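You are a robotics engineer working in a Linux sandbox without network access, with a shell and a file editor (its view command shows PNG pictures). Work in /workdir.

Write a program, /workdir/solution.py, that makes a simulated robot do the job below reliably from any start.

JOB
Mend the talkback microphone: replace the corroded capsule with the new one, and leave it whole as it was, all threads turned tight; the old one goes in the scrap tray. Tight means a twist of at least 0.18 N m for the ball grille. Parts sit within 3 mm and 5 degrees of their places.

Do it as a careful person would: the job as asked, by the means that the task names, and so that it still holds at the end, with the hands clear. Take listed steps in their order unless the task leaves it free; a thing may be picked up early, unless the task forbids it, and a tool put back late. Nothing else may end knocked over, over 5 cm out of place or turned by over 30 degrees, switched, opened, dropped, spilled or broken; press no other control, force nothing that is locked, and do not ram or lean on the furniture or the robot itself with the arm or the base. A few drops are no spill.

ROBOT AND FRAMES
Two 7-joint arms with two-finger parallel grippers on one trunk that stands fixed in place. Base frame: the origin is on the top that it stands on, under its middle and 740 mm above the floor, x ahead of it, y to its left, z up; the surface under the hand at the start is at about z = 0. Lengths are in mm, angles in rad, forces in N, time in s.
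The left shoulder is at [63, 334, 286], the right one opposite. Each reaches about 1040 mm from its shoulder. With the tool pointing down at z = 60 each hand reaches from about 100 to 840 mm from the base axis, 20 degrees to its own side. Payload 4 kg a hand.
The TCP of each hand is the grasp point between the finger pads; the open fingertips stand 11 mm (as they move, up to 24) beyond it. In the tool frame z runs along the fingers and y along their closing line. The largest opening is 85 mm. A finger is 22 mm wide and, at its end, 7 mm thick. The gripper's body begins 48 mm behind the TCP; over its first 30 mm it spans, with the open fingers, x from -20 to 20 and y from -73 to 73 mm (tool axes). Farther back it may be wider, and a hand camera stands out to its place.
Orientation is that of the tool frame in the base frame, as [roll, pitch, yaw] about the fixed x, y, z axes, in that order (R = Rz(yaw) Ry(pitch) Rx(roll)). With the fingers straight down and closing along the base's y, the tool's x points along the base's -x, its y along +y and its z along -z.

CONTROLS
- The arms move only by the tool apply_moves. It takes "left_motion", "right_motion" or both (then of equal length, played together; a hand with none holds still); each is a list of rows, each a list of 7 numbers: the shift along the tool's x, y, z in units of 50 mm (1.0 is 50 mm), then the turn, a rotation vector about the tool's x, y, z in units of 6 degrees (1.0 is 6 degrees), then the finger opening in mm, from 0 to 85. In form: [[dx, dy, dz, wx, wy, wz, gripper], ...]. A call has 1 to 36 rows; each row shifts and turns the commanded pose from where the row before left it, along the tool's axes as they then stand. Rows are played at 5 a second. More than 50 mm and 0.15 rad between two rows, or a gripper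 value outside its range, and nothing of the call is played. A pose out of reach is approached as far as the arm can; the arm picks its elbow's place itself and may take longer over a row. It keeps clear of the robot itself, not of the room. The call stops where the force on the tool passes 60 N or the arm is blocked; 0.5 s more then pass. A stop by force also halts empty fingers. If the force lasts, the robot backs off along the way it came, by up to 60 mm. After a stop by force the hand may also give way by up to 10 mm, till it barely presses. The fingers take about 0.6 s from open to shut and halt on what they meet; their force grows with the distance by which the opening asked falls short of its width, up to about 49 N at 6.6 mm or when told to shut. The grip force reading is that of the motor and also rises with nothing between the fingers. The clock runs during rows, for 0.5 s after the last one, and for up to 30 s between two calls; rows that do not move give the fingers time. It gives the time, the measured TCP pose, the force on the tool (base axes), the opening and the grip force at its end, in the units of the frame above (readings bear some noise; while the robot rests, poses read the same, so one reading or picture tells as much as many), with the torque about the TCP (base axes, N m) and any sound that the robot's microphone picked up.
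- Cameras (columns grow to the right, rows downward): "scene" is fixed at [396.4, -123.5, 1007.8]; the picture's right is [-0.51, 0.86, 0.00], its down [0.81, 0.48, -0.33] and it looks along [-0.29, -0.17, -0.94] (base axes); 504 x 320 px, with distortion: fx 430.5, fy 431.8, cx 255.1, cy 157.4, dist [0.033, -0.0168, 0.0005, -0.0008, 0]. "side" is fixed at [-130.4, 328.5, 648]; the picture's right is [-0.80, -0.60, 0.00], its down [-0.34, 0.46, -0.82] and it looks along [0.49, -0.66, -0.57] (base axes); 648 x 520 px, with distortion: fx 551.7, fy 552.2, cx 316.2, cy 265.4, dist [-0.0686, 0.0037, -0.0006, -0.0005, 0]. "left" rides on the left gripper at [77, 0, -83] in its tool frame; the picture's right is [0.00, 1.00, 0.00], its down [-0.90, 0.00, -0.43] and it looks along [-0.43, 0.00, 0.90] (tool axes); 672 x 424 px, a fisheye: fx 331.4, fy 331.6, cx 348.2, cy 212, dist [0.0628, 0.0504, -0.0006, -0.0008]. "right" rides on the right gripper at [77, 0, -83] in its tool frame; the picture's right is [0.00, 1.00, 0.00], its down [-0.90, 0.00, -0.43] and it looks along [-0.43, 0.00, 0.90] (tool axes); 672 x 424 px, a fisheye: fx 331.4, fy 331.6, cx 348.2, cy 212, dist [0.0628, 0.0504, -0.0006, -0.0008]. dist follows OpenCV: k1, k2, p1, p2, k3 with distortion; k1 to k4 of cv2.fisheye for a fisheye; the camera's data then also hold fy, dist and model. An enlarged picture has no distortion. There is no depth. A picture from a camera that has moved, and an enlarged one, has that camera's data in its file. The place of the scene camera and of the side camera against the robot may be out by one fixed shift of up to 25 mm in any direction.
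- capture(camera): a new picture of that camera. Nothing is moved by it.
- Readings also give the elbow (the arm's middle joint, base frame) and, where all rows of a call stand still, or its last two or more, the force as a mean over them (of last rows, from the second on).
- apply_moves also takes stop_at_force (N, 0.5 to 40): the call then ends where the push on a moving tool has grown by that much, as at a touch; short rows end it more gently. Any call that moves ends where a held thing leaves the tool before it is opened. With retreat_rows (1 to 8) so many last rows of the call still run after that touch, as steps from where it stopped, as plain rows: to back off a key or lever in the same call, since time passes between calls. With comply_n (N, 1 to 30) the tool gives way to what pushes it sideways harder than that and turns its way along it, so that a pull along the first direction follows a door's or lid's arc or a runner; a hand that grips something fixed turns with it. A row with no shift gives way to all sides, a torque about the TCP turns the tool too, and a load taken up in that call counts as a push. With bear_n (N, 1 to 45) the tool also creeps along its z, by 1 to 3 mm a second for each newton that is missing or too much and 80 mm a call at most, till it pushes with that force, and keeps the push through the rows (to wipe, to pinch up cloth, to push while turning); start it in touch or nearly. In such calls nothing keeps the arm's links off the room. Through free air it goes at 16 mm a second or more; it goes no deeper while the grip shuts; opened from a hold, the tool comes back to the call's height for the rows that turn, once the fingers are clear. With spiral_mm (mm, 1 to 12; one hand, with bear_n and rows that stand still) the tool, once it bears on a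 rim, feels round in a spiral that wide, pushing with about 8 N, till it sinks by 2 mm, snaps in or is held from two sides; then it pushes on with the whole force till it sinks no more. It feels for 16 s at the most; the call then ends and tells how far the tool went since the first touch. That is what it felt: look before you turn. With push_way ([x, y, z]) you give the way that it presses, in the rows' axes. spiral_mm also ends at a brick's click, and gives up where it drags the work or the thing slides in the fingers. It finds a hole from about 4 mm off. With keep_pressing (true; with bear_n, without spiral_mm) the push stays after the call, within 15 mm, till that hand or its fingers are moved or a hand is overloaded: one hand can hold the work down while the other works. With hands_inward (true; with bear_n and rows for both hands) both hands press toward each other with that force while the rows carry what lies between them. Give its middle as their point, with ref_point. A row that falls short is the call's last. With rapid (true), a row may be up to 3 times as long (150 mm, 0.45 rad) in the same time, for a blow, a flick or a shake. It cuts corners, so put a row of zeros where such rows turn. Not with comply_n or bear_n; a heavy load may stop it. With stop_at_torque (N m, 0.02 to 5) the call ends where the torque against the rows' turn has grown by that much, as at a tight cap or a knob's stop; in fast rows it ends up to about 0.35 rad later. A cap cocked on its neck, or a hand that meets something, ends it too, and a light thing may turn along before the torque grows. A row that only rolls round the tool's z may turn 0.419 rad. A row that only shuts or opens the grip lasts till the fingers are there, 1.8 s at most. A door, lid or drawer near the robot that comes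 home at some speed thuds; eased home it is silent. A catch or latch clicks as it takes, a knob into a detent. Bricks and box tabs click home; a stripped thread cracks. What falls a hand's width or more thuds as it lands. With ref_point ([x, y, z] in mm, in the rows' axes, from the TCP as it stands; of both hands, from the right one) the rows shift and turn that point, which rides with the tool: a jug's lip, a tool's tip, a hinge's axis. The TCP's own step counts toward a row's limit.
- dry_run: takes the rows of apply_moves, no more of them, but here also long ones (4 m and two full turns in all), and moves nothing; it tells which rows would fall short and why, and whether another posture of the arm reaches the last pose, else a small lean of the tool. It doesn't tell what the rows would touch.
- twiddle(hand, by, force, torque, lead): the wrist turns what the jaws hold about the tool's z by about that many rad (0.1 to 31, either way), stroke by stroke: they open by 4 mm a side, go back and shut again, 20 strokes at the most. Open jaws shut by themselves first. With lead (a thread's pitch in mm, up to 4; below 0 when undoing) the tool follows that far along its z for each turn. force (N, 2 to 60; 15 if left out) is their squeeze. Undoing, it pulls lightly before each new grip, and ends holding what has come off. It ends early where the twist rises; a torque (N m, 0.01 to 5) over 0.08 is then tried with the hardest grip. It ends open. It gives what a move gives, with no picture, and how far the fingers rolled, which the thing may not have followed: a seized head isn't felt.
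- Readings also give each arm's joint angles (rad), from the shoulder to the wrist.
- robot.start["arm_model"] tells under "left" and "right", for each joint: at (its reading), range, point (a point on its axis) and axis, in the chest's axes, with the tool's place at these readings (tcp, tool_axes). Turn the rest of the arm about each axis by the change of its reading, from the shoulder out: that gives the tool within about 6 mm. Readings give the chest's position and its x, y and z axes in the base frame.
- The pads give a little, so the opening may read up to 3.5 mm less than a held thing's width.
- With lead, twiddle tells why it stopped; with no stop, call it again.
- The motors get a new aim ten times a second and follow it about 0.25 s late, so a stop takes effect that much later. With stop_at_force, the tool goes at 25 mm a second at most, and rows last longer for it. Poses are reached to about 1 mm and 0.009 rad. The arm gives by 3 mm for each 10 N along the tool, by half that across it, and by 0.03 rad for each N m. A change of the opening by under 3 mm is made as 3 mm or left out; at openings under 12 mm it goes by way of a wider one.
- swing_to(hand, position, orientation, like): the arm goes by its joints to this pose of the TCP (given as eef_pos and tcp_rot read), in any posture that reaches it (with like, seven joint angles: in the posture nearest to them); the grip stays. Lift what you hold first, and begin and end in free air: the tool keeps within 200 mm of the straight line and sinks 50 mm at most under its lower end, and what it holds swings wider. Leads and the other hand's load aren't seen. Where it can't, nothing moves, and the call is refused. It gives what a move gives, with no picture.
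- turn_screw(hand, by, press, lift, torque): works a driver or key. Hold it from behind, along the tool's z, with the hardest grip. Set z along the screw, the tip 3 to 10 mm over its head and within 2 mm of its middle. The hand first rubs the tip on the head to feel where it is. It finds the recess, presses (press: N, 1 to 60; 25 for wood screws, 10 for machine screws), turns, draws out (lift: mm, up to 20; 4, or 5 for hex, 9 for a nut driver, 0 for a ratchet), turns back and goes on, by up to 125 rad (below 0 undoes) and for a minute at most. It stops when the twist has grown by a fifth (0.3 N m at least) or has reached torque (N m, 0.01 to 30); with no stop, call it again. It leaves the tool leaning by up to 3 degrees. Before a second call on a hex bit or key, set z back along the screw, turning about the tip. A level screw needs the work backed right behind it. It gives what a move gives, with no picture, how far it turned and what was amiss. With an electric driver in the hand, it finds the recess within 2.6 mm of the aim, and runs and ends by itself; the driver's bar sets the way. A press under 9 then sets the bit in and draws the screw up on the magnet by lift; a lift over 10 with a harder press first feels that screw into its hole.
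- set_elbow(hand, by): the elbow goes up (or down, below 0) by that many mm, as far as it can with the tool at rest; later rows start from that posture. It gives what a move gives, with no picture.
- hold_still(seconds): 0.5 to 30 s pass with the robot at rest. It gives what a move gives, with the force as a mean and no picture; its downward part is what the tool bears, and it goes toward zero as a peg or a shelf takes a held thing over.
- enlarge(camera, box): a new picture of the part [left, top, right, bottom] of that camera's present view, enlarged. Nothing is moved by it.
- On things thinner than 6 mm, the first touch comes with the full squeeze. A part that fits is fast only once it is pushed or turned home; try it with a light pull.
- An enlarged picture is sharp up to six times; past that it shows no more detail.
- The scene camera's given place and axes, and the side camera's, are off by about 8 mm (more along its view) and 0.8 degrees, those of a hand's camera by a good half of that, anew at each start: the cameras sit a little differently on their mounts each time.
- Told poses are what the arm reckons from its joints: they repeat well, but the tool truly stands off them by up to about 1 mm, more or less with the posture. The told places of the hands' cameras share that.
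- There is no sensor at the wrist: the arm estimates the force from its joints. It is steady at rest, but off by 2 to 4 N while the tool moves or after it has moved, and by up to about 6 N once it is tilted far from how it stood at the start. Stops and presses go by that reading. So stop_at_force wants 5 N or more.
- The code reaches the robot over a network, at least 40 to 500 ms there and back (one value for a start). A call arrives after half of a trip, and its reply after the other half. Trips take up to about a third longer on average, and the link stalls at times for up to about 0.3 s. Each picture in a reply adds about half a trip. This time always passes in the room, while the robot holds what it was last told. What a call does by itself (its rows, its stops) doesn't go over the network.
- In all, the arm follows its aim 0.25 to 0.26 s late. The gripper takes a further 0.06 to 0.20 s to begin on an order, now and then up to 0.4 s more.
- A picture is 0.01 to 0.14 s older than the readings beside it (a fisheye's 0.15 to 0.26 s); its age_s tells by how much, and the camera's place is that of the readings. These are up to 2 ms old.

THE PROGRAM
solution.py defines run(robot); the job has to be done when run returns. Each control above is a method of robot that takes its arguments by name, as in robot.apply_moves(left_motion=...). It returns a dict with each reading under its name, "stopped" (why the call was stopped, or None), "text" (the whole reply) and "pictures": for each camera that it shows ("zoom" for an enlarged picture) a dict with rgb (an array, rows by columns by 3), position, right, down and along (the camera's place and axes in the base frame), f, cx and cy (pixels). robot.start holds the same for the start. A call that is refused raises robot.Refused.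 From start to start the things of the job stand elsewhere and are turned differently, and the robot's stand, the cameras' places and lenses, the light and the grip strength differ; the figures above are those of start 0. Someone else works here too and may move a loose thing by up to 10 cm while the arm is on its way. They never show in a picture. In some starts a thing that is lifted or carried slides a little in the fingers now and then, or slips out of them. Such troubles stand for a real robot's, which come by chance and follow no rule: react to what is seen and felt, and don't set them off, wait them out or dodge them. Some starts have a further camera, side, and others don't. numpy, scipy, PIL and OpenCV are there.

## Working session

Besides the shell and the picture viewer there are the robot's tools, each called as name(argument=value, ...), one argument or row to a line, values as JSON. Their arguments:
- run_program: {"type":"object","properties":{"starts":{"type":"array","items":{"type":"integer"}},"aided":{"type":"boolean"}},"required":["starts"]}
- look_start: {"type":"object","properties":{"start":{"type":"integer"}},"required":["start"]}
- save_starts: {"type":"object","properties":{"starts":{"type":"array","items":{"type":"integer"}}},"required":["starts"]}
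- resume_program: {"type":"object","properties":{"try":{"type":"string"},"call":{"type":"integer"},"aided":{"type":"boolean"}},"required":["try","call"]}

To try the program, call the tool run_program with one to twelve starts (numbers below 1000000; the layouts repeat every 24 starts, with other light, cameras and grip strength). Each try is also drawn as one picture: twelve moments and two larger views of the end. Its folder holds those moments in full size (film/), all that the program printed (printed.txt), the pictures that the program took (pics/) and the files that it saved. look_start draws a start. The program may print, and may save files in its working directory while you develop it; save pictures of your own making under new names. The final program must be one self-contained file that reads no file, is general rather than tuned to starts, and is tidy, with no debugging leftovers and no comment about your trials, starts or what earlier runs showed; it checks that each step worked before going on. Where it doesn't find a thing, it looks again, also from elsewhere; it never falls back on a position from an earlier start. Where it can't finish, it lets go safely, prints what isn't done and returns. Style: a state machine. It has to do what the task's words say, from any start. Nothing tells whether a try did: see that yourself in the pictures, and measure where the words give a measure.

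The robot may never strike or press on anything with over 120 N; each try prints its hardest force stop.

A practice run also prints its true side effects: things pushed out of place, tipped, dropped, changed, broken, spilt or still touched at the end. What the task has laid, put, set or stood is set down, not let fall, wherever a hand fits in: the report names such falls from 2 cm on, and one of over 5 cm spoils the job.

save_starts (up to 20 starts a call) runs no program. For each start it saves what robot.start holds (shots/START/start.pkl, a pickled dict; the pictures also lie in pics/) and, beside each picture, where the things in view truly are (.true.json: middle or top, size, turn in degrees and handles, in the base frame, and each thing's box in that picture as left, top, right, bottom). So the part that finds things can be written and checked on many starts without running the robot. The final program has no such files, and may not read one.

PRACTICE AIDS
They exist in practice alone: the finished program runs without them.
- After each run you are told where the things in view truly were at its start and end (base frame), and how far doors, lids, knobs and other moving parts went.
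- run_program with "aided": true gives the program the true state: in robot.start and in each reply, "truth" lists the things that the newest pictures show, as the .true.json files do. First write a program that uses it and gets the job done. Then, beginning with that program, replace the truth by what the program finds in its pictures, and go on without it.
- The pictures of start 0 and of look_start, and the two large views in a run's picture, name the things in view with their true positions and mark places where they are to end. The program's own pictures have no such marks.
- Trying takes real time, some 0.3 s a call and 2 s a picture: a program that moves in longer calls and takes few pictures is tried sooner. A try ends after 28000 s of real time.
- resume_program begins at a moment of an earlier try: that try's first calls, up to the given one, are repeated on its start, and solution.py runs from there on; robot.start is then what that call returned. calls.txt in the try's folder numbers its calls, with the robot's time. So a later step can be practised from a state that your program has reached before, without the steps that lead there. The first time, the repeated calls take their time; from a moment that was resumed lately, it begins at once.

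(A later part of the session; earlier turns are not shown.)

run_program(
  starts=[68,71,72,74,76,77,80,82,92,93],
  aided=true,
)

```text
start 68: the program ran to its end; ended at 1461 s after 804 calls; force stops 0; side effects: mr scrap was pushed out of place; mr dead was dropped, not set down; picture: runs/028_start68/film.png
truly, at the start (base frame, mm): new capsule middle [193.0, 553.0, 12.0], turned 50.0 degrees; ball grille middle [255.0, 250.0, 156.0], turned -90.0 degrees; scrap top [241.0, 43.0, 4.0], turned -61.0 degrees; scrap tray middle [241.0, 43.0, 13.0], turned -61.0 degrees; blue patch plug middle [380.0, -136.0, 7.0], turned 2.0 degrees; maple block middle [660.0, -40.0, 135.0], turned 90.0 degrees; blue patch plug middle [340.0, -136.0, 7.0], turned 2.0 degrees; purple patch plug middle [420.0, -136.0, 7.0], turned 2.0 degrees; yellow patch plug middle [300.0, -136.0, 7.0], turned 2.0 degrees; purple patch plug middle [460.0, -136.0, 7.0], turned 2.0 degrees; red patch plug middle [260.0, 635.0, 7.0], turned -178.0 degrees; yellow patch plug middle [260.0, -136.0, 7.0], turned 2.0 degrees; red patch plug middle [300.0, 635.0, 7.0], turned -178.0 degrees; red patch lead middle [281.0, 759.0, 3.0]; green patch plug middle [340.0, 635.0, 7.0], turned -178.0 degrees; middle fret middle [565.0, 300.0, 146.0], slid to 0.0 (shut 0.0, open 2.0)
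truly, at the end (base frame, mm): new capsule middle [255.0, 250.0, 146.0], turned 80.0 degrees; ball grille middle [401.0, -120.0, 27.0], turned 53.0 degrees; corroded capsule middle [294.0, -26.0, 18.0], turned -110.0 degrees; scrap top [285.0, -72.0, 11.0], turned -90.0 degrees; red patch plug middle [260.0, 635.0, 7.0], turned -178.0 degrees
truly, parts that move: middle fret slides from 0 (shut) to 2 (open) mm: 0 at the start, 0 to 0 on the way, 0 at the end; fret press lever turns from 0 (shut) to 100 (open) degrees: -0 at the start, -0 to -0 on the way, -0 at the end; fret press ram slides from 0 (shut) to 25 (open) mm: 0 at the start, 0 to 0 on the way, 0 at the end
SCRAP: the right hand has lost its load
COVER: the right hand has lost its load
FETCH_GRILLE: the ball grille is no longer in its place
FETCH_GRILLE: the ball grille is no longer in its place
FETCH_GRILLE: the ball grille is no longer in its place
FETCH_GRILLE: the ball grille is no longer in its place
FETCH_GRILLE: the ball grille is no longer in its place
FETCH_GRILLE: the fingers missed the ball grille
PUT_ASIDE: the right arm was stopped: stopped in row 5 (right hand): the force on the tool changed by as much as was asked; the commanded pose now lies on the row's line, as far along as the tool got
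PUT_ASIDE: the right arm was stopped: stopped in row 6 (right hand): the force on the tool changed by as much as was asked; the commanded pose now lies on the row's line, as far along as the tool got
PUT_ASIDE: the right arm was stopped: stopped in row 6 (right hand): the force on the tool changed by as much as was asked; the commanded pose now lies on the row's line, as far along as the tool got
PUT_ASIDE: the right arm was stopped: stopped in row 6 (right hand): the force on the tool changed by as much as was asked; the commanded pose now lies on the row's line, as far along as the tool got
PUT_ASIDE: the right arm was stopped: stopped in row 7 (right hand): the force on the tool changed by as much as was asked; the commanded pose now lies on the row's line, as far along as the tool got
PUT_ASIDE: the right arm was stopped: stopped in row 7 (right hand): the force on the tool changed by as much as was asked; the commanded pose now lies on the row's line, as far along as the tool got
PUT_ASIDE: the right arm was stopped: stopped in row 8 (right hand): the force on the tool changed by as much as was asked; the commanded pose now lies on the row's line, as far along as the tool got
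Not done: the ball grille is not screwed tight over the new capsule
survey calibrate unscrew put_aside pull scrap! recover fetch_old fetch_new insert press fetch_grille cover! recover fetch_grille! recover fetch_grille! recover fetch_grille! recover fetch_grille! recover fetch_grille! recover fetch_grille put_aside fetch_grille! recover fetch_grille put_aside! recover put_aside! recover put_aside! recover put_aside! recover put_aside! recover put_aside! recover put_aside! give_up finish

start 71: the program ran to its end; ended at 1476 s after 917 calls; force stops 0; side effects: mr dead was dropped, not set down; picture: runs/028_start71/film.png
truly, at the start (base frame, mm): new capsule middle [294.0, 544.0, 12.0], turned 1.0 degrees; ball grille middle [255.0, 250.0, 156.0], turned -90.0 degrees; scrap top [215.0, 55.0, 4.0], turned -70.0 degrees; microphone leaflet middle [417.0, 222.0, 143.0], turned -91.0 degrees; scrap tray middle [215.0, 55.0, 13.0], turned -70.0 degrees; maple block middle [660.0, -40.0, 135.0], turned 90.0 degrees; blue patch plug middle [380.0, -136.0, 7.0], turned 2.0 degrees; blue patch plug middle [340.0, -136.0, 7.0], turned 2.0 degrees; purple patch plug middle [420.0, -136.0, 7.0], turned 2.0 degrees; yellow patch plug middle [300.0, -136.0, 7.0], turned 2.0 degrees; purple patch plug middle [460.0, -136.0, 7.0], turned 2.0 degrees; middle fret middle [565.0, 300.0, 146.0], slid to 0.0 (shut 0.0, open 2.0); talkback microphone middle [255.0, 250.0, 68.0], turned -90.0 degrees; yellow patch plug middle [260.0, -136.0, 7.0], turned 2.0 degrees; guitar neck middle [565.0, 300.0, 133.0], turned 90.0 degrees; green patch plug middle [380.0, 635.0, 7.0], turned -178.0 degrees
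truly, at the end (base frame, mm): new capsule middle [255.0, 252.0, 146.0], turned 85.0 degrees; ball grille middle [255.0, 252.0, 156.0], turned 19.0 degrees; corroded capsule middle [226.0, 28.0, 21.0], turned -41.0 degrees; scrap top [216.0, 55.0, 4.0], turned -70.0 degrees; red patch plug middle [260.0, 635.0, 7.0], turned -178.0 degrees
truly, parts that move: middle fret slides from 0 (shut) to 2 (open) mm: 0 at the start, 0 to 0 on the way, 0 at the end; fret press lever turns from 0 (shut) to 100 (open) degrees: -0 at the start, -0 to -0 on the way, -0 at the end; fret press ram slides from 0 (shut) to 25 (open) mm: 0 at the start, 0 to 0 on the way, 0 at the end
SCRAP: the right hand has lost its load
FETCH_NEW: the new capsule is no longer in its place
COVER: the right hand has lost its load
COVER: the part does not go into its seat
The microphone is mended.
survey calibrate unscrew put_aside pull scrap! recover fetch_old fetch_new! recover fetch_new insert press fetch_grille cover! recover fetch_grille put_aside fetch_grille put_aside fetch_grille cover! recover put_aside fetch_grille cover tighten finish

start 72: the program ran to its end; ended at 1026 s after 658 calls; force stops 0; side effects: none; picture: runs/028_start72/film.png
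truly, at the start (base frame, mm): new capsule middle [192.0, -8.0, 12.0], turned -13.0 degrees; ball grille middle [255.0, -250.0, 156.0], turned -90.0 degrees; scrap top [254.0, -442.0, 4.0], turned -102.0 degrees; middle fret middle [565.0, -200.0, 146.0], slid to 0.0 (shut 0.0, open 2.0); fret press lever middle [700.0, -160.0, 470.0], turned to -0.0 degrees (shut 0.0, open 100.0); guitar neck middle [565.0, -200.0, 133.0], turned 90.0 degrees; fret press ram middle [731.0, -200.0, 271.0], slid to 0.0 (shut 0.0, open 25.0); microphone leaflet middle [425.0, -352.0, 143.0], turned -87.0 degrees; capsule board middle [283.0, -48.0, 7.0], turned -78.0 degrees; maple block middle [660.0, -540.0, 135.0], turned 90.0 degrees; green patch plug middle [380.0, 135.0, 7.0], turned -178.0 degrees; green patch plug middle [340.0, 135.0, 7.0], turned -178.0 degrees; polishing cloth middle [698.0, 197.0, 121.0], its own corners [[783.0, 313.0, 121.0], [588.0, 285.0, 121.0], [616.0, 88.0, 121.0], [811.0, 116.0, 121.0]], 100% lying open; red patch plug middle [300.0, 135.0, 7.0], turned -178.0 degrees; talkback microphone middle [255.0, -250.0, 68.0], turned -90.0 degrees; scrap tray middle [254.0, -442.0, 13.0], turned -102.0 degrees
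truly, at the end (base frame, mm): new capsule middle [255.0, -251.0, 146.0], turned 6.0 degrees; ball grille middle [255.0, -251.0, 156.0], turned -30.0 degrees; corroded capsule middle [274.0, -430.0, 16.0], turned -16.0 degrees; scrap top [254.0, -443.0, 4.0], turned -102.0 degrees; yellow patch plug middle [260.0, -635.0, 7.0], turned 2.0 degrees
truly, parts that move: middle fret slides from 0 (shut) to 2 (open) mm: 0 at the start, 0 to 0 on the way, 0 at the end; fret press lever turns from 0 (shut) to 100 (open) degrees: -0 at the start, -0 to -0 on the way, -0 at the end; fret press ram slides from 0 (shut) to 25 (open) mm: 0 at the start, 0 to 0 on the way, 0 at the end
INSERT: the left hand has lost its load
COVER: the left hand has lost its load
The microphone is mended.
survey calibrate unscrew put_aside pull scrap fetch_old fetch_new put_aside fetch_new insert! recover fetch_new insert press fetch_grille cover! recover tighten finish

start 74: the program ran to its end; ended at 2078 s after 1213 calls; force stops 0; side effects: none; picture: runs/028_start74/film.png
truly, at the start (base frame, mm): new capsule middle [303.0, 526.0, 12.0], turned 134.0 degrees; ball grille middle [255.0, 250.0, 156.0], turned -90.0 degrees; scrap top [221.0, 59.0, 4.0], turned -89.0 degrees; fret press lever middle [700.0, 340.0, 470.0], turned to -0.0 degrees (shut 0.0, open 100.0); middle fret middle [565.0, 300.0, 146.0], slid to 0.0 (shut 0.0, open 2.0); microphone leaflet middle [415.0, 308.0, 143.0], turned -91.0 degrees; guitar neck middle [565.0, 300.0, 133.0], turned 90.0 degrees; fret press ram middle [731.0, 300.0, 271.0], slid to 0.0 (shut 0.0, open 25.0); maple block middle [660.0, -40.0, 135.0], turned 90.0 degrees; scrap tray middle [221.0, 59.0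, 13.0], turned -89.0 degrees; talkback microphone middle [255.0, 250.0, 68.0], turned -90.0 degrees; blue patch plug middle [380.0, -136.0, 7.0], turned 2.0 degrees; blue patch plug middle [340.0, -136.0, 7.0], turned 2.0 degrees; purple patch plug middle [420.0, -136.0, 7.0], turned 2.0 degrees; yellow patch plug middle [300.0, -136.0, 7.0], turned 2.0 degrees; purple patch plug middle [460.0, -136.0, 7.0], turned 2.0 degrees
truly, at the end (base frame, mm): new capsule middle [256.0, 251.0, 146.0], turned -116.0 degrees; ball grille middle [256.0, 251.0, 156.0], turned -20.0 degrees; corroded capsule middle [181.0, 71.0, 16.0], turned -106.0 degrees; scrap top [209.0, 67.0, 4.0], turned -98.0 degrees; red patch plug middle [260.0, 635.0, 7.0], turned -178.0 degrees
truly, parts that move: fret press lever turns from 0 (shut) to 100 (open) degrees: -0 at the start, -0 to -0 on the way, -0 at the end; middle fret slides from 0 (shut) to 2 (open) mm: 0 at the start, 0 to 0 on the way, 0 at the end; fret press ram slides from 0 (shut) to 25 (open) mm: 0 at the start, 0 to 0 on the way, 0 at the end
INSERT: the left hand has lost its load
COVER: the right hand has lost its load
PUT_ASIDE: the right hand has lost its load
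COVER: the right arm was stopped: stopped in row 9 (right hand): the force on the tool changed by as much as was asked; the commanded pose now lies on the row's line, as far along as the tool got
FETCH_GRILLE: the ball grille is no longer in its place
COVER: the right arm was stopped: stopped in row 10 (right hand): the force on the tool changed by as much as was asked; the commanded pose now lies on the row's line, as far along as the tool got
COVER: the right arm was stopped: stopped in row 10 (right hand): the force on the tool changed by as much as was asked; the commanded pose now lies on the row's line, as far along as the tool got
FETCH_GRILLE: the ball grille is no longer in its place
The microphone is mended.
survey calibrate unscrew put_aside pull scrap fetch_old fetch_new insert! recover fetch_new put_aside fetch_new insert press fetch_grille cover! recover fetch_grille put_aside fetch_grille put_aside! recover fetch_grille cover! recover put_aside fetch_grille! recover fetch_grille cover! recover cover! recover put_aside fetch_grille! recover fetch_grille put_aside fetch_grille put_aside fetch_grille put_aside fetch_grille cover tighten finish

start 76: the program ran to its end; ended at 738 s after 414 calls; force stops 0; side effects: none; picture: runs/028_start76/film.png
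truly, at the start (base frame, mm): new capsule middle [335.0, 365.0, 12.0], turned 137.0 degrees; ball grille middle [255.0, 250.0, 156.0], turned -90.0 degrees; scrap top [234.0, 56.0, 4.0], turned -76.0 degrees; microphone leaflet middle [428.0, 215.0, 143.0], turned -92.0 degrees; scrap tray middle [234.0, 56.0, 13.0], turned -76.0 degrees; blue patch plug middle [380.0, -136.0, 7.0], turned 2.0 degrees; maple block middle [660.0, -40.0, 135.0], turned 90.0 degrees; blue patch plug middle [340.0, -136.0, 7.0], turned 2.0 degrees; purple patch plug middle [420.0, -136.0, 7.0], turned 2.0 degrees; yellow patch plug middle [300.0, -136.0, 7.0], turned 2.0 degrees; purple patch plug middle [460.0, -136.0, 7.0], turned 2.0 degrees; yellow patch plug middle [260.0, -136.0, 7.0], turned 2.0 degrees; talkback microphone middle [255.0, 250.0, 68.0], turned -90.0 degrees; guitar neck middle [565.0, 300.0, 133.0], turned 90.0 degrees; fret press lever middle [700.0, 340.0, 470.0], turned to -0.0 degrees (shut 0.0, open 100.0); blue patch lead middle [360.0, -259.0, 3.0]
truly, at the end (base frame, mm): new capsule middle [335.0, 365.0, 12.0], turned 137.0 degrees; ball grille middle [212.0, 48.0, 31.0], turned -137.0 degrees; corroded capsule middle [128.0, 181.0, 12.0], turned 180.0 degrees; scrap top [229.0, 54.0, 4.0], turned -76.0 degrees; red patch plug middle [260.0, 635.0, 7.0], turned -178.0 degrees
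truly, parts that move: fret press lever turns from 0 (shut) to 100 (open) degrees: -0 at the start, -0 to -0 on the way, -0 at the end; fret press ram slides from 0 (shut) to 25 (open) mm: 0 at the start, 0 to 0 on the way, 0 at the end
PUT_ASIDE: the right hand has lost its load
SCRAP: the right hand has lost its load
SCRAP: no free way leads there
SCRAP: no free way leads there
SCRAP: no free way leads there
SCRAP: no free way leads there
SCRAP: no free way leads there
SCRAP: no free way leads there
Not done: the corroded capsule is not in the scrap tray; the new capsule is not seated; the ball grille is not screwed tight over the new capsule
survey calibrate unscrew put_aside! recover pull scrap! recover fetch_old scrap! recover put_aside fetch_old scrap! recover scrap! recover put_aside fetch_old scrap! recover scrap! recover put_aside fetch_old scrap! give_up finish

start 77: the program ran to its end; ended at 1647 s after 883 calls; force stops 0; side effects: none; picture: runs/028_start77/film.png
truly, at the start (base frame, mm): new capsule middle [320.0, 524.0, 12.0], turned -112.0 degrees; ball grille middle [255.0, 250.0, 156.0], turned -90.0 degrees; scrap top [233.0, 59.0, 4.0], turned -84.0 degrees; microphone leaflet middle [419.0, 222.0, 143.0], turned -93.0 degrees; fret press lever middle [700.0, 340.0, 470.0], turned to -0.0 degrees (shut 0.0, open 100.0); middle fret middle [565.0, 300.0, 146.0], slid to 0.0 (shut 0.0, open 2.0); maple block middle [660.0, -40.0, 135.0], turned 90.0 degrees; guitar neck middle [565.0, 300.0, 133.0], turned 90.0 degrees; blue patch plug middle [380.0, -136.0, 7.0], turned 2.0 degrees; blue patch plug middle [340.0, -136.0, 7.0], turned 2.0 degrees; purple patch plug middle [420.0, -136.0, 7.0], turned 2.0 degrees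; scrap tray middle [233.0, 59.0, 13.0], turned -84.0 degrees; yellow patch plug middle [300.0, -136.0, 7.0], turned 2.0 degrees; purple patch plug middle [460.0, -136.0, 7.0], turned 2.0 degrees; yellow patch plug middle [260.0, -136.0, 7.0], turned 2.0 degrees; fret press ram middle [731.0, 300.0, 271.0], slid to 0.0 (shut 0.0, open 25.0)
truly, at the end (base frame, mm): new capsule middle [257.0, 255.0, 146.0], turned 75.0 degrees; ball grille middle [257.0, 255.0, 156.0], turned -120.0 degrees; corroded capsule middle [238.0, 57.0, 16.0], turned 150.0 degrees; scrap top [233.0, 59.0, 4.0], turned -84.0 degrees; red patch plug middle [260.0, 635.0, 7.0], turned -178.0 degrees
truly, parts that move: fret press lever turns from 0 (shut) to 100 (open) degrees: -0 at the start, -0 to -0 on the way, -0 at the end; middle fret slides from 0 (shut) to 2 (open) mm: 0 at the start, 0 to 0 on the way, 0 at the end; fret press ram slides from 0 (shut) to 25 (open) mm: 0 at the start, 0 to 0 on the way, 0 at the end
SCRAP: the right hand has lost its load
COVER: the right hand has lost its load
FETCH_GRILLE: the ball grille is no longer in its place
The microphone is mended.
survey calibrate unscrew put_aside pull scrap! recover fetch_old scrap fetch_old fetch_new insert press fetch_grille cover! recover fetch_grille! recover fetch_grille put_aside fetch_grille put_aside fetch_grille put_aside fetch_grille cover tighten finish

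start 80: the program ran to its end; ended at 1715 s after 993 calls; force stops 0; side effects: none; picture: runs/028_start80/film.png
truly, at the start (base frame, mm): new capsule middle [315.0, 551.0, 12.0], turned 3.0 degrees; ball grille middle [255.0, 250.0, 156.0], turned -90.0 degrees; scrap top [221.0, 56.0, 4.0], turned -75.0 degrees; microphone leaflet middle [427.0, 256.0, 143.0], turned -91.0 degrees; middle fret middle [565.0, 300.0, 146.0], slid to 0.0 (shut 0.0, open 2.0); guitar neck middle [565.0, 300.0, 133.0], turned 90.0 degrees; fret press lever middle [700.0, 340.0, 470.0], turned to -0.0 degrees (shut 0.0, open 100.0); scrap tray middle [221.0, 56.0, 13.0], turned -75.0 degrees; fret press ram middle [731.0, 300.0, 271.0], slid to 0.0 (shut 0.0, open 25.0); polishing cloth middle [698.0, 697.0, 121.0], its own corners [[783.0, 813.0, 121.0], [588.0, 785.0, 121.0], [616.0, 588.0, 121.0], [811.0, 616.0, 121.0]], 100% lying open; maple block middle [660.0, -40.0, 135.0], turned 90.0 degrees; blue patch plug middle [380.0, -135.0, 7.0], turned 2.0 degrees; blue patch plug middle [340.0, -135.0, 7.0], turned 2.0 degrees; purple patch plug middle [420.0, -135.0, 7.0], turned 2.0 degrees; yellow patch plug middle [300.0, -135.0, 7.0], turned 2.0 degrees; talkback microphone middle [255.0, 250.0, 68.0], turned -90.0 degrees
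truly, at the end (base frame, mm): new capsule middle [255.0, 250.0, 146.0], turned -173.0 degrees; ball grille middle [255.0, 250.0, 156.0], turned 16.0 degrees; corroded capsule middle [221.0, 57.0, 21.0], turned -95.0 degrees; scrap top [219.0, 59.0, 4.0], turned -74.0 degrees; red patch plug middle [260.0, 635.0, 7.0], turned -178.0 degrees
truly, parts that move: middle fret slides from 0 (shut) to 2 (open) mm: 0 at the start, 0 to 0 on the way, 0 at the end; fret press lever turns from 0 (shut) to 100 (open) degrees: -0 at the start, -0 to -0 on the way, -0 at the end; fret press ram slides from 0 (shut) to 25 (open) mm: 0 at the start, 0 to 0 on the way, 0 at the end
INSERT: the left hand has lost its load
FETCH_NEW: the new capsule is no longer in its place
COVER: the right hand has lost its load
COVER: the part does not go into its seat
The microphone is mended.
survey calibrate unscrew put_aside pull scrap fetch_old fetch_new insert! recover fetch_new! recover fetch_new insert press fetch_grille cover! recover fetch_grille put_aside fetch_grille put_aside fetch_grille cover! recover put_aside fetch_grille cover tighten finish

start 82: the program ran to its end; ended at 1532 s after 756 calls; force stops 1, the hardest at 60 N; side effects: none; picture: runs/028_start82/film.png
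truly, at the start (base frame, mm): new capsule middle [247.0, 312.0, 12.0], turned -174.0 degrees; ball grille middle [205.0, 200.0, 156.0], turned -90.0 degrees; scrap top [185.0, 1.0, 4.0], turned -92.0 degrees; microphone leaflet middle [369.0, 219.0, 143.0], turned -93.0 degrees; middle fret middle [515.0, 250.0, 146.0], slid to 0.0 (shut 0.0, open 2.0); guitar neck middle [515.0, 250.0, 133.0], turned 90.0 degrees; maple block middle [610.0, -90.0, 135.0], turned 90.0 degrees; fret press lever middle [650.0, 290.0, 470.0], turned to -0.0 degrees (shut 0.0, open 100.0); fret press ram middle [681.0, 250.0, 271.0], slid to 0.0 (shut 0.0, open 25.0); green patch plug middle [330.0, 585.0, 7.0], turned -178.0 degrees; scrap tray middle [185.0, 1.0, 13.0], turned -92.0 degrees; talkback microphone middle [205.0, 200.0, 68.0], turned -90.0 degrees; green patch plug middle [290.0, 585.0, 7.0], turned -178.0 degrees; polishing cloth middle [649.0, 647.0, 121.0], its own corners [[734.0, 763.0, 121.0], [538.0, 734.0, 121.0], [566.0, 538.0, 121.0], [761.0, 566.0, 121.0]], 100% lying open; red patch plug middle [250.0, 585.0, 7.0], turned -178.0 degrees; purple patch plug middle [370.0, -186.0, 7.0], turned 2.0 degrees
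truly, at the end (base frame, mm): new capsule middle [205.0, 200.0, 146.0], turned 55.0 degrees; ball grille middle [67.0, -200.0, 26.0], turned -61.0 degrees; corroded capsule middle [187.0, 0.0, 21.0], turned -108.0 degrees; scrap top [184.0, 0.0, 4.0], turned -91.0 degrees; red patch plug middle [210.0, 585.0, 7.0], turned -178.0 degrees; red patch lead middle [231.0, 709.0, 3.0]; red patch plug middle [250.0, 585.0, 7.0], turned -178.0 degrees
truly, parts that move: middle fret slides from 0 (shut) to 2 (open) mm: 0 at the start, 0 to 0 on the way, 0 at the end; fret press lever turns from 0 (shut) to 100 (open) degrees: -0 at the start, -0 to -0 on the way, -0 at the end; fret press ram slides from 0 (shut) to 25 (open) mm: 0 at the start, 0 to 0 on the way, 0 at the end
PUT_ASIDE: the right hand has lost its load
INSERT: the right hand has lost its load
INSERT: the capsule sits askew in the fingers
FETCH_NEW: the new capsule is no longer in its place
PUT_ASIDE: no free way leads there
PUT_ASIDE: no free way leads there
PUT_ASIDE: no free way leads there
PUT_ASIDE: no free way leads there
PUT_ASIDE: no free way leads there
PUT_ASIDE: no free way leads there
Not done: the ball grille is not screwed tight over the new capsule
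survey calibrate unscrew put_aside! recover pull scrap fetch_old fetch_new put_aside fetch_new insert! recover fetch_new insert! recover put_aside fetch_new! recover fetch_new insert press fetch_grille put_aside fetch_grille put_aside fetch_grille put_aside! recover put_aside! recover put_aside! recover put_aside! recover put_aside! recover put_aside! give_up finish

start 92: the program ran to its end; ended at 1295 s after 779 calls; force stops 0; side effects: none; picture: runs/028_start92/film.png
truly, at the start (base frame, mm): new capsule middle [193.0, 553.0, 12.0], turned 50.0 degrees; ball grille middle [255.0, 250.0, 156.0], turned -90.0 degrees; scrap top [241.0, 43.0, 4.0], turned -61.0 degrees; red patch plug middle [260.0, 635.0, 7.0], turned -178.0 degrees; red patch plug middle [300.0, 635.0, 7.0], turned -178.0 degrees; maple block middle [660.0, -40.0, 135.0], turned 90.0 degrees; scrap tray middle [241.0, 43.0, 13.0], turned -61.0 degrees; red patch lead middle [281.0, 759.0, 3.0]; middle fret middle [565.0, 300.0, 146.0], slid to 0.0 (shut 0.0, open 2.0); green patch plug middle [340.0, 635.0, 7.0], turned -178.0 degrees; guitar neck middle [565.0, 300.0, 133.0], turned 90.0 degrees; blue patch plug middle [380.0, -136.0, 7.0], turned 2.0 degrees; blue patch plug middle [340.0, -136.0, 7.0], turned 2.0 degrees; purple patch plug middle [420.0, -136.0, 7.0], turned 2.0 degrees; yellow patch plug middle [300.0, -136.0, 7.0], turned 2.0 degrees; purple patch plug middle [460.0, -136.0, 7.0], turned 2.0 degrees
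truly, at the end (base frame, mm): new capsule middle [255.0, 253.0, 146.0], turned 33.0 degrees; ball grille middle [255.0, 253.0, 156.0], turned 81.0 degrees; corroded capsule middle [247.0, 47.0, 16.0], turned -150.0 degrees; scrap top [241.0, 43.0, 4.0], turned -61.0 degrees; red patch plug middle [260.0, 635.0, 7.0], turned -178.0 degrees
truly, parts that move: middle fret slides from 0 (shut) to 2 (open) mm: 0 at the start, 0 to 0 on the way, 0 at the end; fret press lever turns from 0 (shut) to 100 (open) degrees: -0 at the start, -0 to -0 on the way, -0 at the end; fret press ram slides from 0 (shut) to 25 (open) mm: 0 at the start, 0 to 0 on the way, 0 at the end
PUT_ASIDE: the right hand has lost its load
SCRAP: the right hand has lost its load
FETCH_NEW: the new capsule is no longer in its place
The microphone is mended.
survey calibrate unscrew put_aside! recover pull scrap! recover fetch_old scrap fetch_old fetch_new! recover fetch_new insert press fetch_grille put_aside fetch_grille put_aside fetch_grille put_aside fetch_grille cover tighten finish

start 93: the program ran to its end; ended at 3013 s after 1376 calls; force stops 0; side effects: mr dead was dropped, not set down; picture: runs/028_start93/film.png
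truly, at the start (base frame, mm): new capsule middle [191.0, 460.0, 12.0], turned -167.0 degrees; ball grille middle [255.0, 250.0, 156.0], turned -90.0 degrees; scrap top [237.0, 59.0, 4.0], turned -93.0 degrees; microphone leaflet middle [419.0, 252.0, 143.0], turned -90.0 degrees; scrap tray middle [237.0, 59.0, 13.0], turned -93.0 degrees; maple block middle [660.0, -40.0, 135.0], turned 90.0 degrees; blue patch plug middle [380.0, -136.0, 7.0], turned 2.0 degrees; blue patch plug middle [340.0, -136.0, 7.0], turned 2.0 degrees; purple patch plug middle [420.0, -136.0, 7.0], turned 2.0 degrees; yellow patch plug middle [300.0, -136.0, 7.0], turned 2.0 degrees; purple patch plug middle [460.0, -136.0, 7.0], turned 2.0 degrees; yellow patch plug middle [260.0, -136.0, 7.0], turned 2.0 degrees; talkback microphone middle [255.0, 250.0, 68.0], turned -90.0 degrees; guitar neck middle [565.0, 300.0, 133.0], turned 90.0 degrees; red patch plug middle [260.0, 635.0, 7.0], turned -178.0 degrees; blue patch lead middle [360.0, -259.0, 3.0]
truly, at the end (base frame, mm): new capsule middle [255.0, 250.0, 146.0], turned 83.0 degrees; ball grille middle [255.0, 250.0, 156.0], turned -101.0 degrees; corroded capsule middle [253.0, 142.0, 11.0], turned -18.0 degrees; scrap top [235.0, 59.0, 4.0], turned -92.0 degrees; red patch plug middle [260.0, 635.0, 7.0], turned -178.0 degrees
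PUT_ASIDE: the right hand has lost its load
SCRAP: the right hand has lost its load
FETCH_OLD: the corroded capsule is no longer in its place
FETCH_OLD: the corroded capsule is no longer in its place
FETCH_OLD: the corroded capsule is no longer in its place
FETCH_GRILLE: the right hand has lost its load
FETCH_GRILLE: the fingers missed the ball grille
FETCH_GRILLE: the fingers missed the ball grille
FETCH_GRILLE: the fingers missed the ball grille
FETCH_GRILLE: the fingers missed the ball grille
Not done: the corroded capsule is not in the scrap tray
survey calibrate unscrew put_aside! recover pull scrap! recover fetch_old! recover fetch_old! recover fetch_old! recover fetch_new insert press fetch_grille put_aside fetch_grille put_aside fetch_grille put_aside fetch_grille! recover fetch_grille! recover fetch_grille! recover fetch_grille! recover fetch_grille! recover fetch_grille put_aside fetch_grille put_aside fetch_grille put_aside fetch_grille put_aside fetch_grille put_aside fetch_grille put_aside fetch_grille cover tighten finish
```

```bash
cd /workdir; cat > dev/gl.sh <<'E'
#!/bin/bash
# gl.sh run thing from-call count : states, troubles, fits and true places of one thing
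f=/workdir/runs/$1/log.txt
grep "STATE [^IR]\|STATE INSE\|TROUBLE\|FAULT\|truth $2\|fit measure" $f | sed -E 's/ +/ /g; s/^ //; s/ mic \[.*//; s/cpu.*//; s/fit measure [a-z]*_outline/fit/; s/truth [a-z]* [a-z]*/T/; s/^[0-9.]+ #//; s/\.0([],  ])/\1/g; s/score //; s/STATE //' | awk -v n=$3 '$1>=n' | awk '$2=="T"{last=$0;next} {if(last)print last; last=""; print}' | cut -c1-${5:-75} | head -${4:-40}
E
chmod +x dev/gl.sh; grep -n FAULT runs/028_start68/log.txt | cut -c1-60; dev/gl.sh 028_start68 ball 380 70
```

```text
186:  294.4 #179 FAULT drop [237.    6.4 234.9]
347:  543.3 #337 FAULT drop [255.5 240.9 231.8]
381 fit [78] [ 5.21 722.29 42.6 0. -1.57] 0.05 
381 fit [78] [ 6.91 716.07 26.6 -1.04 -0. ] 0.05 
394 fit [82] [338.31 -87.45 28.6 0. -1.57] 0.72 
394 fit [82] [339.46 -83.87 40.6 1.25 -1.6 ] 0.54 
400 fit [82, 84] [338.51 -87.63 28.6 0. -1.57] 0.73 
400 fit [82, 84] [338.07 -88.32 26.6 -1.4 -1.59] 0.44 
421 FETCH_GRILLE
426 fit [92] [337.27 -87.5 28.6 0. -1.57] 0.75 
426 fit [92] [337.95 -84.56 40.6 1.1 -2.51] 0.47 
432 fit [92, 94] [339.47 -85.75 42.6 0. -1.57] 0.66 
432 fit [92, 94] [338.05 -85.79 40.6 1.19 -2.29] 0.48 
438 fit [95] [340.07 -95.08 40.6 1.19 -2.29] 0.36 
442 fit [96] [340.59 -91.8 40.6 1.19 -2.29] 0.33 
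442 TROUBLE the ball grille is no longer in its place
466 FETCH_GRILLE
471 fit [104] [337.49 -87.66 28.6 0. -1.57] 0.74 
471 fit [104] [337.01 -86.76 26.6 1.12 -0.75] 0.48 
477 fit [104, 106] [338.04 -88.05 28.6 -0. -1.57] 0.72 
477 fit [104, 106] [338.7 -87.73 40.6 -1.2 -1.58] 0.48 
481 fit [107] [331.14 -94.08 40.6 -1.2 -1.58] 0.13 
481 TROUBLE the ball grille is no longer in its place
505 FETCH_GRILLE
510 fit [115] [337.94 -87.37 28.6 0. -1.57] 0.80 
516 fit [115, 117] [339.59 -85.61 42.6 0. -1.57] 0.63 
516 fit [115, 117] [339.37 -87.85 40.6 -1.25 -2.15] 0.49 
522 fit [118] [338.71 -87.87 40.6 -1.25 -2.15] 0.71 
526 fit [119] [336.09 -90.16 40.6 -1.25 -2.15] 0.24 
526 TROUBLE the ball grille is no longer in its place
550 FETCH_GRILLE
555 fit [127] [340.96 -91.62 42.6 0. -1.57] 0.73 
555 fit [127] [338.03 -85.03 40.6 1. -2.51] 0.60 
562 fit [127, 129] [338.2 -87.99 28.6 -0. -1.57] 0.66 
562 fit [127, 129] [337.53 -87.85 40.6 -1.25 -1.63] 0.47 
569 fit [130] [338.4 -89.34 40.6 -1.25 -1.63] 0.51 
573 fit [131] [336.05 -90.93 40.6 -1.25 -1.63] 0.22 
573 TROUBLE the ball grille is no longer in its place
597 FETCH_GRILLE
602 fit [139] [337.87 -87.63 28.6 0. -1.57] 0.80 
609 fit [139, 141] [338.39 -87.82 28.6 -0. -1.57] 0.67 
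609 fit [139, 141] [338.48 -85.28 40.6 1.23 -2.31] 0.48 
614 fit [142] [338.81 -84.77 40.6 1.23 -2.31] 0.57 
618 fit [143] [339.29 -85.79 40.6 1.23 -2.31] 0.32 
618 TROUBLE the ball grille is no longer in its place
642 FETCH_GRILLE
647 fit [151] [340.31 -85.74 42.6 0. -1.57] 0.84 
653 fit [151, 153] [338.11 -88.29 28.6 -0. -1.57] 0.64 
653 fit [151, 153] [339.9 -86.36 40.6 -0.24 -0.31] 0.48 
659 fit [154] [337.14 -88.83 40.6 -0.24 -0.31] 0.45 
663 fit [155] [340.73 -88.42 40.6 -0.24 -0.31] 0.63 
665 T [283, -73, 83] -18 16
665 PUT_ASIDE
671 T [324, 53, 27] 61 147
692 FETCH_GRILLE
697 fit [163] [321.82 53.66 28.6 -0. -1.57] 0.69 
697 fit [163] [323.88 52.23 26.6 0.31 2.02] 0.66 
704 fit [163, 165] [323.85 56.1 42.6 -0. -1.57] 0.31 
704 fit [163, 165] [324.05 51.97 26.6 0.32 2.03] 0.61 
713 fit [166] [324.51 51.98 26.6 0.32 2.03] 0.55 
717 fit [167] [324.46 52.25 26.6 0.32 2.03] 0.60 
718 T [324, 55, 29] 58 148
718 TROUBLE the fingers missed the ball grille
720 T [323, 56, 27] 57 147
742 FETCH_GRILLE
747 fit [175] [319.48 58.51 28.6 -0. -1.57] 0.32 
747 fit [175] [323.17 54.88 26.6 0.42 1.95] 0.58 
754 fit [175, 177] [319.76 58.77 28.6 -0. -1.57] 0.29 
754 fit [175, 177] [323.08 54.84 26.6 0.41 1.95] 0.55 
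758 fit [178] [323.24 55. 26.6 0.41 1.95] 0.53 
762 fit [179] [323.47 54.88 26.6 0.41 1.95] 0.74 
764 T [342, 36, 100] 54 147
```

```bash
cd /workdir; grep "truth ball" runs/028_start68/log.txt | awk '{n=substr($2,2)+0} n>335&&n<670' | cut -c1-90; rm /tmp/ori.pkl; python dev/t_ori.py
```

```text
  542.6 #336       truth ball grille [254.0, 249.0, 224.0] -50.0 0
  543.3 #337       truth ball grille [256.0, 242.0, 225.0] -50.0 0
  544.9 #338       truth ball grille [340.0, -88.0, 32.0] -17.0 16
  546.5 #339       truth ball grille [339.0, -88.0, 32.0] -17.0 16
 1167.8 #664       truth ball grille [339.0, -90.0, 32.0] -18.0 16
 1169.6 #665       truth ball grille [283.0, -73.0, 83.0] -18.0 16
 1172.8 #666       truth ball grille [310.0, -27.0, 71.0] -57.0 25
 1173.9 #667       truth ball grille [316.0, -18.0, 73.0] -62.0 29
 1177.9 #668       truth ball grille [366.0, 85.0, 117.0] -161.0 71
 1181.4 #669       truth ball grille [366.0, 84.0, 45.0] -161.0 71
Still running in the background as job /tmp/bash_jobs.1000/75d35e755f4a (pid 8737).
```

View /workdir/v/a.png

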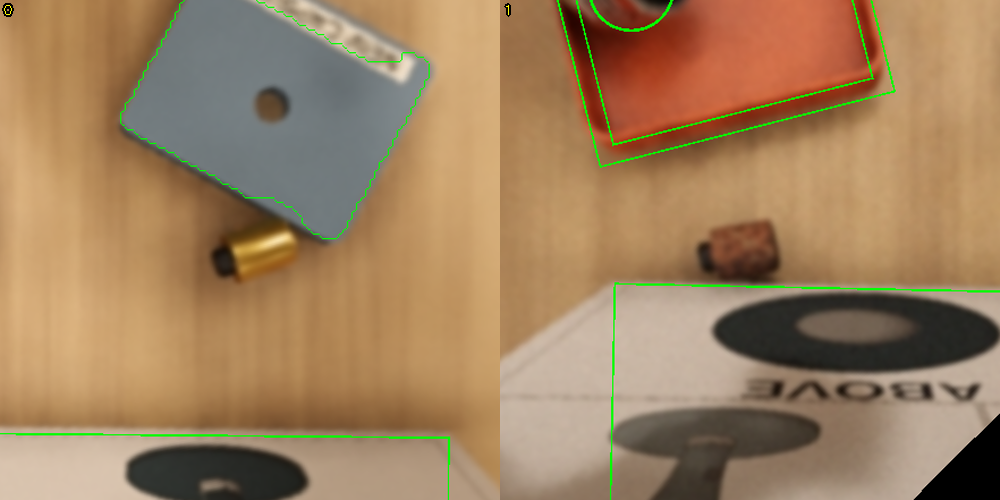

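```bash
tail -4 /tmp/bash_jobs.1000/75d35e755f4a/stdout
```

```text
 1181.4 #669       truth ball grille [366.0, 84.0, 45.0] -161.0 71
Counter({90: 41, 0: 38, 135: 23, 120: 16, 165: 14, 180: 3, 75: 3, 150: 2})
44 76 123 122 0.50  | 46 76 123 121 0.55  | 47 76 123 122 0.50  | 58 77 167 165 0.52  | 71 80 147 153 0.54  | 85 68 147 148 0.55  | 92 74 147 146 0.55  | 95 74 167 0 0.84 BAD | 96 74 167 0 0.88 BAD | 97 74 167 0 0.83 BAD | 98 74 167 0 0.85 BAD | 99 74 167 0 0.86 BAD | 103 76 147 148 0.50  | 105 77 147 156 0.56  | 123 93 147 152 0.53  | 124 93 147 147 0.52  | 
upright [0.88, 0.88, 0.88, 0.89, 0.9, 0.91, 0.92, 0.92, 0.93, 0.93, 0.93, 0.93, 0.93, 0.94, 0.94, 0.94, 0.94, 0.95, 0.95, 0.95, 0.95, 0.95, 0.96, 0.96, 0.96, 0.96, 0.97, 0.97, 0.97, 0.97, 0.97, 0.97, 0.97, 0.97, 0.98, 0.98, 0.98, 0.98] 4.0946758236203875
```

View /workdir/v/a.png

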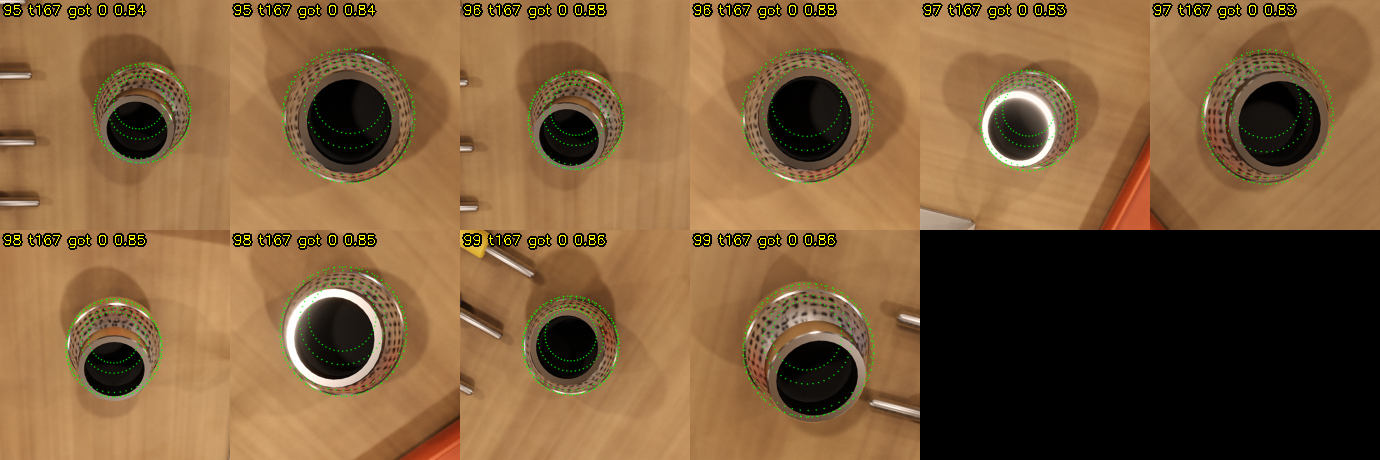

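```bash
cd /workdir; grep -B2 "fingers missed" runs/028_start{68,93}/log.txt | grep -o "g0 .* w [0-9.]*" | sed 's/F.* w/w/'; echo == 82; grep -n "stopped\|60 N" runs/028_start82/log.txt | cut -c1-260 | head -3; dev/gl.sh 028_start82 ball 560 24; echo == 93;  dev/gl.sh 028_start93 corroded 200 24
```

```text
g0 -> [317.4  21.3  32.4] w 57.7
g0 -> [315.2   4.4  32.5] w 60.5
g0 -> [315.5   1.   32. ] w 60.5
g0 -> [315.7  -2.   32.5] w 60.5
== 82
205:  344.9 #208   r rows25 [ 0.06  0.11 30.  ] 0.00 g0 -> [186.1   0.5  38.4] F [0.3 0.3 1.9] Tz 0.12 w 22.4 q7 -1.03 el 624 stopped in row 18 (right hand): the force on the tool changed by as much as was asked; the commanded pose now lies on the row's line, 
266:  447.6 #266   r rows25 [ 0.21  0.02 30.  ] 0.00 g0 -> [108.3 140.4  26.1] F [0.7 1.1 1.1] Tz 0.12 w 22.8 q7 1.606 el 591 stopped in row 19 (right hand): the force on the tool changed by as much as was asked; the commanded pose now lies on the row's line, 
389:  649.7 #378   r rows25 [ 6.05  0.05 29.38] 0.00 g0 -> [ 99.7 140.2  30.7] F [1.4 0.  2.7] Tz 0.15 w 22.8 q7 0.836 el 577 stopped in row 19 (right hand): the force on the tool changed by as much as was asked; the commanded pose now lies on the row's line, 
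580 PRESS
600 FETCH_GRILLE
606 fit [136] [210.73 115.36 28.6 -0. -1.57] 0.38 
606 fit [136] [205.4 115.73 40.6 -0.18 0.53] 0.53 
612 fit [136, 138] [208.58 116.93 28.6 -0. -1.57] 0.12 
612 fit [136, 138] [203.83 117.69 26.6 -0.24 0.58] 0.63 
617 fit [139] [203.65 117.65 26.6 -0.24 0.58] 0.70 
621 fit [140] [202.88 116.96 26.6 -0.24 0.58] 0.60 
623 T [232, 110, 98] -132 118
623 PUT_ASIDE
631 T [300, -99, 28] 165 180
653 FETCH_GRILLE
658 fit [148] [ 300.27 -100.15 28.6 0. -1.57] 0.72 
658 fit [148] [299.66 -99.84 26.6 0. 1.58] 0.77 
664 fit [148, 150] [299.88 -99.15 28.6 -0. -1.57] 0.74 
664 fit [148, 150] [299.73 -99.76 26.6 0. 1.58] 0.77 
672 fit [151] [299.85 -99.9 26.6 0. 1.58] 0.53 
676 fit [152] [300.54 -99.86 26.6 0. 1.58] 0.73 
678 T [258, -54, 78] 165 180
678 PUT_ASIDE
685 T [121, -177, 26] -60 90
703 FETCH_GRILLE
709 fit [160] [ 127.34 -174.42 42.6 -0. -1.57] 0.29 
709 fit [160] [ 120.23 -178.48 26.6 0.53 0. ] 0.77 
== 93
207 T [255, 249, 217] -90 0
207 SCRAP
208 T [300, 126, 217] -90 0
208 FAULT drop [300.9 125.5 235.3]
209 T [253, 142, 11] -18 90
210 TROUBLE the right hand has lost its load
230 FETCH_OLD
235 fit [48] [253.12 141.22 11.5 1.25 0. ] 0.89 
241 fit [48, 50] [253.05 141.34 11.5 1.26 0. ] 0.75 
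247 fit [51] [253.06 141.51 11.5 1.25 -0. ] 0.92 
251 fit [52] [252.79 141.56 11.5 1.25 -0. ] 0.33 
251 TROUBLE the corroded capsule is no longer in its place
274 FETCH_OLD
279 fit [60] [252.93 141.17 11.5 1.25 0. ] 0.89 
285 fit [60, 62] [252.86 141.31 11.5 1.25 0. ] 0.75 
291 fit [63] [252.78 141.76 11.5 1.25 -0. ] 0.92 
295 fit [64] [252.97 141.81 11.5 1.25 -0. ] 0.33 
295 TROUBLE the corroded capsule is no longer in its place
318 FETCH_OLD
323 fit [72] [255.84 141.03 25.5 1.22 -0. ] 0.76 
330 fit [72, 74] [252.75 141.62 11.5 1.25 -0. ] 0.71 
335 fit [75] [252.58 141.35 11.5 1.25 -0. ] 0.94 
339 fit [76] [252.45 141.67 11.5 1.25 -0. ] 0.32 
339 TROUBLE the corroded capsule is no longer in its place
```

```bash
cd /workdir; grep -n "stopped" runs/028_start82/log.txt | grep -v "changed by as much" | cut -c1-330 | head -3; dev/gl.sh 028_start82 ball 700 16; n=$(grep -n "TROUBLE no free" runs/028_start82/log.txt | head -1 | cut -d: -f1); sed -n "$((n-3)),$((n))p" runs/028_start82/log.txt | cut -c1-200; tail -14 runs/028_start82/log.txt | sed -E 's/ +/ /g' | cut -c1-150
```

```text
634: 1087.5 #622   r rows2 [0. 0. 0.] 0.00 g0 -> [208.3 117.   37.2] F [1.03 0.53 7.44] Tz -0.14 w 50.8 q7 2.149 el 581 stopped in row 1 (right hand): the force on the tool passed its limit at 60 N (the readings are from after the stop); the commanded pose is now the measured one 
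703 FETCH_GRILLE
709 fit [160] [ 127.34 -174.42 42.6 -0. -1.57] 0.29 
709 fit [160] [ 120.23 -178.48 26.6 0.53 0. ] 0.77 
715 fit [160, 162] [ 121.14 -177.41 28.6 -0. -1.57] 0.35 
715 fit [160, 162] [ 119.92 -178.59 26.6 0.52 -0. ] 0.71 
729 fit [163] [ 119.87 -178.82 26.6 0.52 -0. ] 0.70 
733 fit [164] [ 120.07 -178.66 26.6 0.52 -0. ] 0.54 
735 T [61, -196, 78] -61 90
735 PUT_ASIDE
735 TROUBLE no free way leads there
736 T [62, -195, 77] -61 90
738 PUT_ASIDE
738 TROUBLE no free way leads there
740 PUT_ASIDE
740 TROUBLE no free way leads there
742 PUT_ASIDE
 1311.1 #735       truth ball grille [61.0, -196.0, 78.0] -61.0 90
 1311.1 #735 STATE PUT_ASIDE mic [204.43 199.47   0.  ]
 1311.1 #735    go put_aside 439 [('l', 11.1), ('l', 11.1), ('l', 11.3)]
 1311.1 #735 TROUBLE no free way leads there
 1505.3 #748 l rows32 [-29.52 -4.29 24.03] 0.00 g0 -> [ 59.2 -198.3 30.3] F [-0.2 -1.3 4.3] Tz 0.24 w 52.4 q7 -2.079 el 344 stopped in row 11 (left ha
 1505.3 #748 truth ball grille [65.0, -196.0, 26.0] -61.0 90
 1506.6 #749 l rows2 [0. 0. 0.] 0.00 g75 -> [ 59.2 -198.3 30.2] F [-0.43 -1.24 3.79] Tz 0.19 w 74.8 q7 -2.079 el 344 
 1506.6 #749 truth ball grille [67.0, -200.0, 26.0] -61.0 90
 1508.2 #750 l rows5 [ 77.07 11.19 -62.72] 0.00 g75 -> [ 59.6 -197.5 130. ] F [-0.7 -2.7 3.5] Tz 0.24 w 74.8 q7 -1.998 el 409 
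 1508.2 #750 STATE FINISH mic [204.43 199.47 0. ]
 1508.2 #750 go park 568 [('l', 2.1), ('l', 2.2), ('l', 2.2)]
 1511.8 #751 l swing -> [-111.3 -225.2 125.9] F [-0.5 -1. 1.1] Tz 0.02 w 74.8 q [ 2.46 1.13 0.98 0.99 -0.34 1.45 -2.03] like 0.06 
 1516.2 #752 l swing -> [-345.3 135.2 812. ] F [ 2.1 -4.1 -1.1] Tz -0.5 w 74.8 q [ 2.73 -0.02 0.03 0.65 0.02 1.44 -2.57] like 0.05 
 1520.7 #753 l swing -> [ 69.4 310.9 1059.7] F [ 0.4 -5.7 0.2] Tz -0.62 w 74.8 q [ 2.24 -0.5 0.97 0.46 -1.28 1.54 -2.54] like 1.71 
 1525.5 #754 l swing -> [197. 54.8 867.2] F [ 0.8 -1.5 -0.6] Tz -0.01 w 74.8 q [ 1.62 -0.32 0.25 0.74 0.13 1.48 -2.66] like 0.1 
 1528.8 #755 l swing -> [467. 380.6 609.2] F [-0.6 -2.1 0.3] Tz 0.24 w 74.8 q [ 0.65 -0.07 0.73 1.06 0.02 1.59 -2.51] like 0.03 
 1532.2 #756 l swing -> [129.8 679.6 429.8] F [1.2 0. 1.4] Tz 0.04 w 74.8 q [-0.38 0.17 1.23 1.38 -0.16 1.7 -2.34] like 0.01 
 1532.2 #756 END
```

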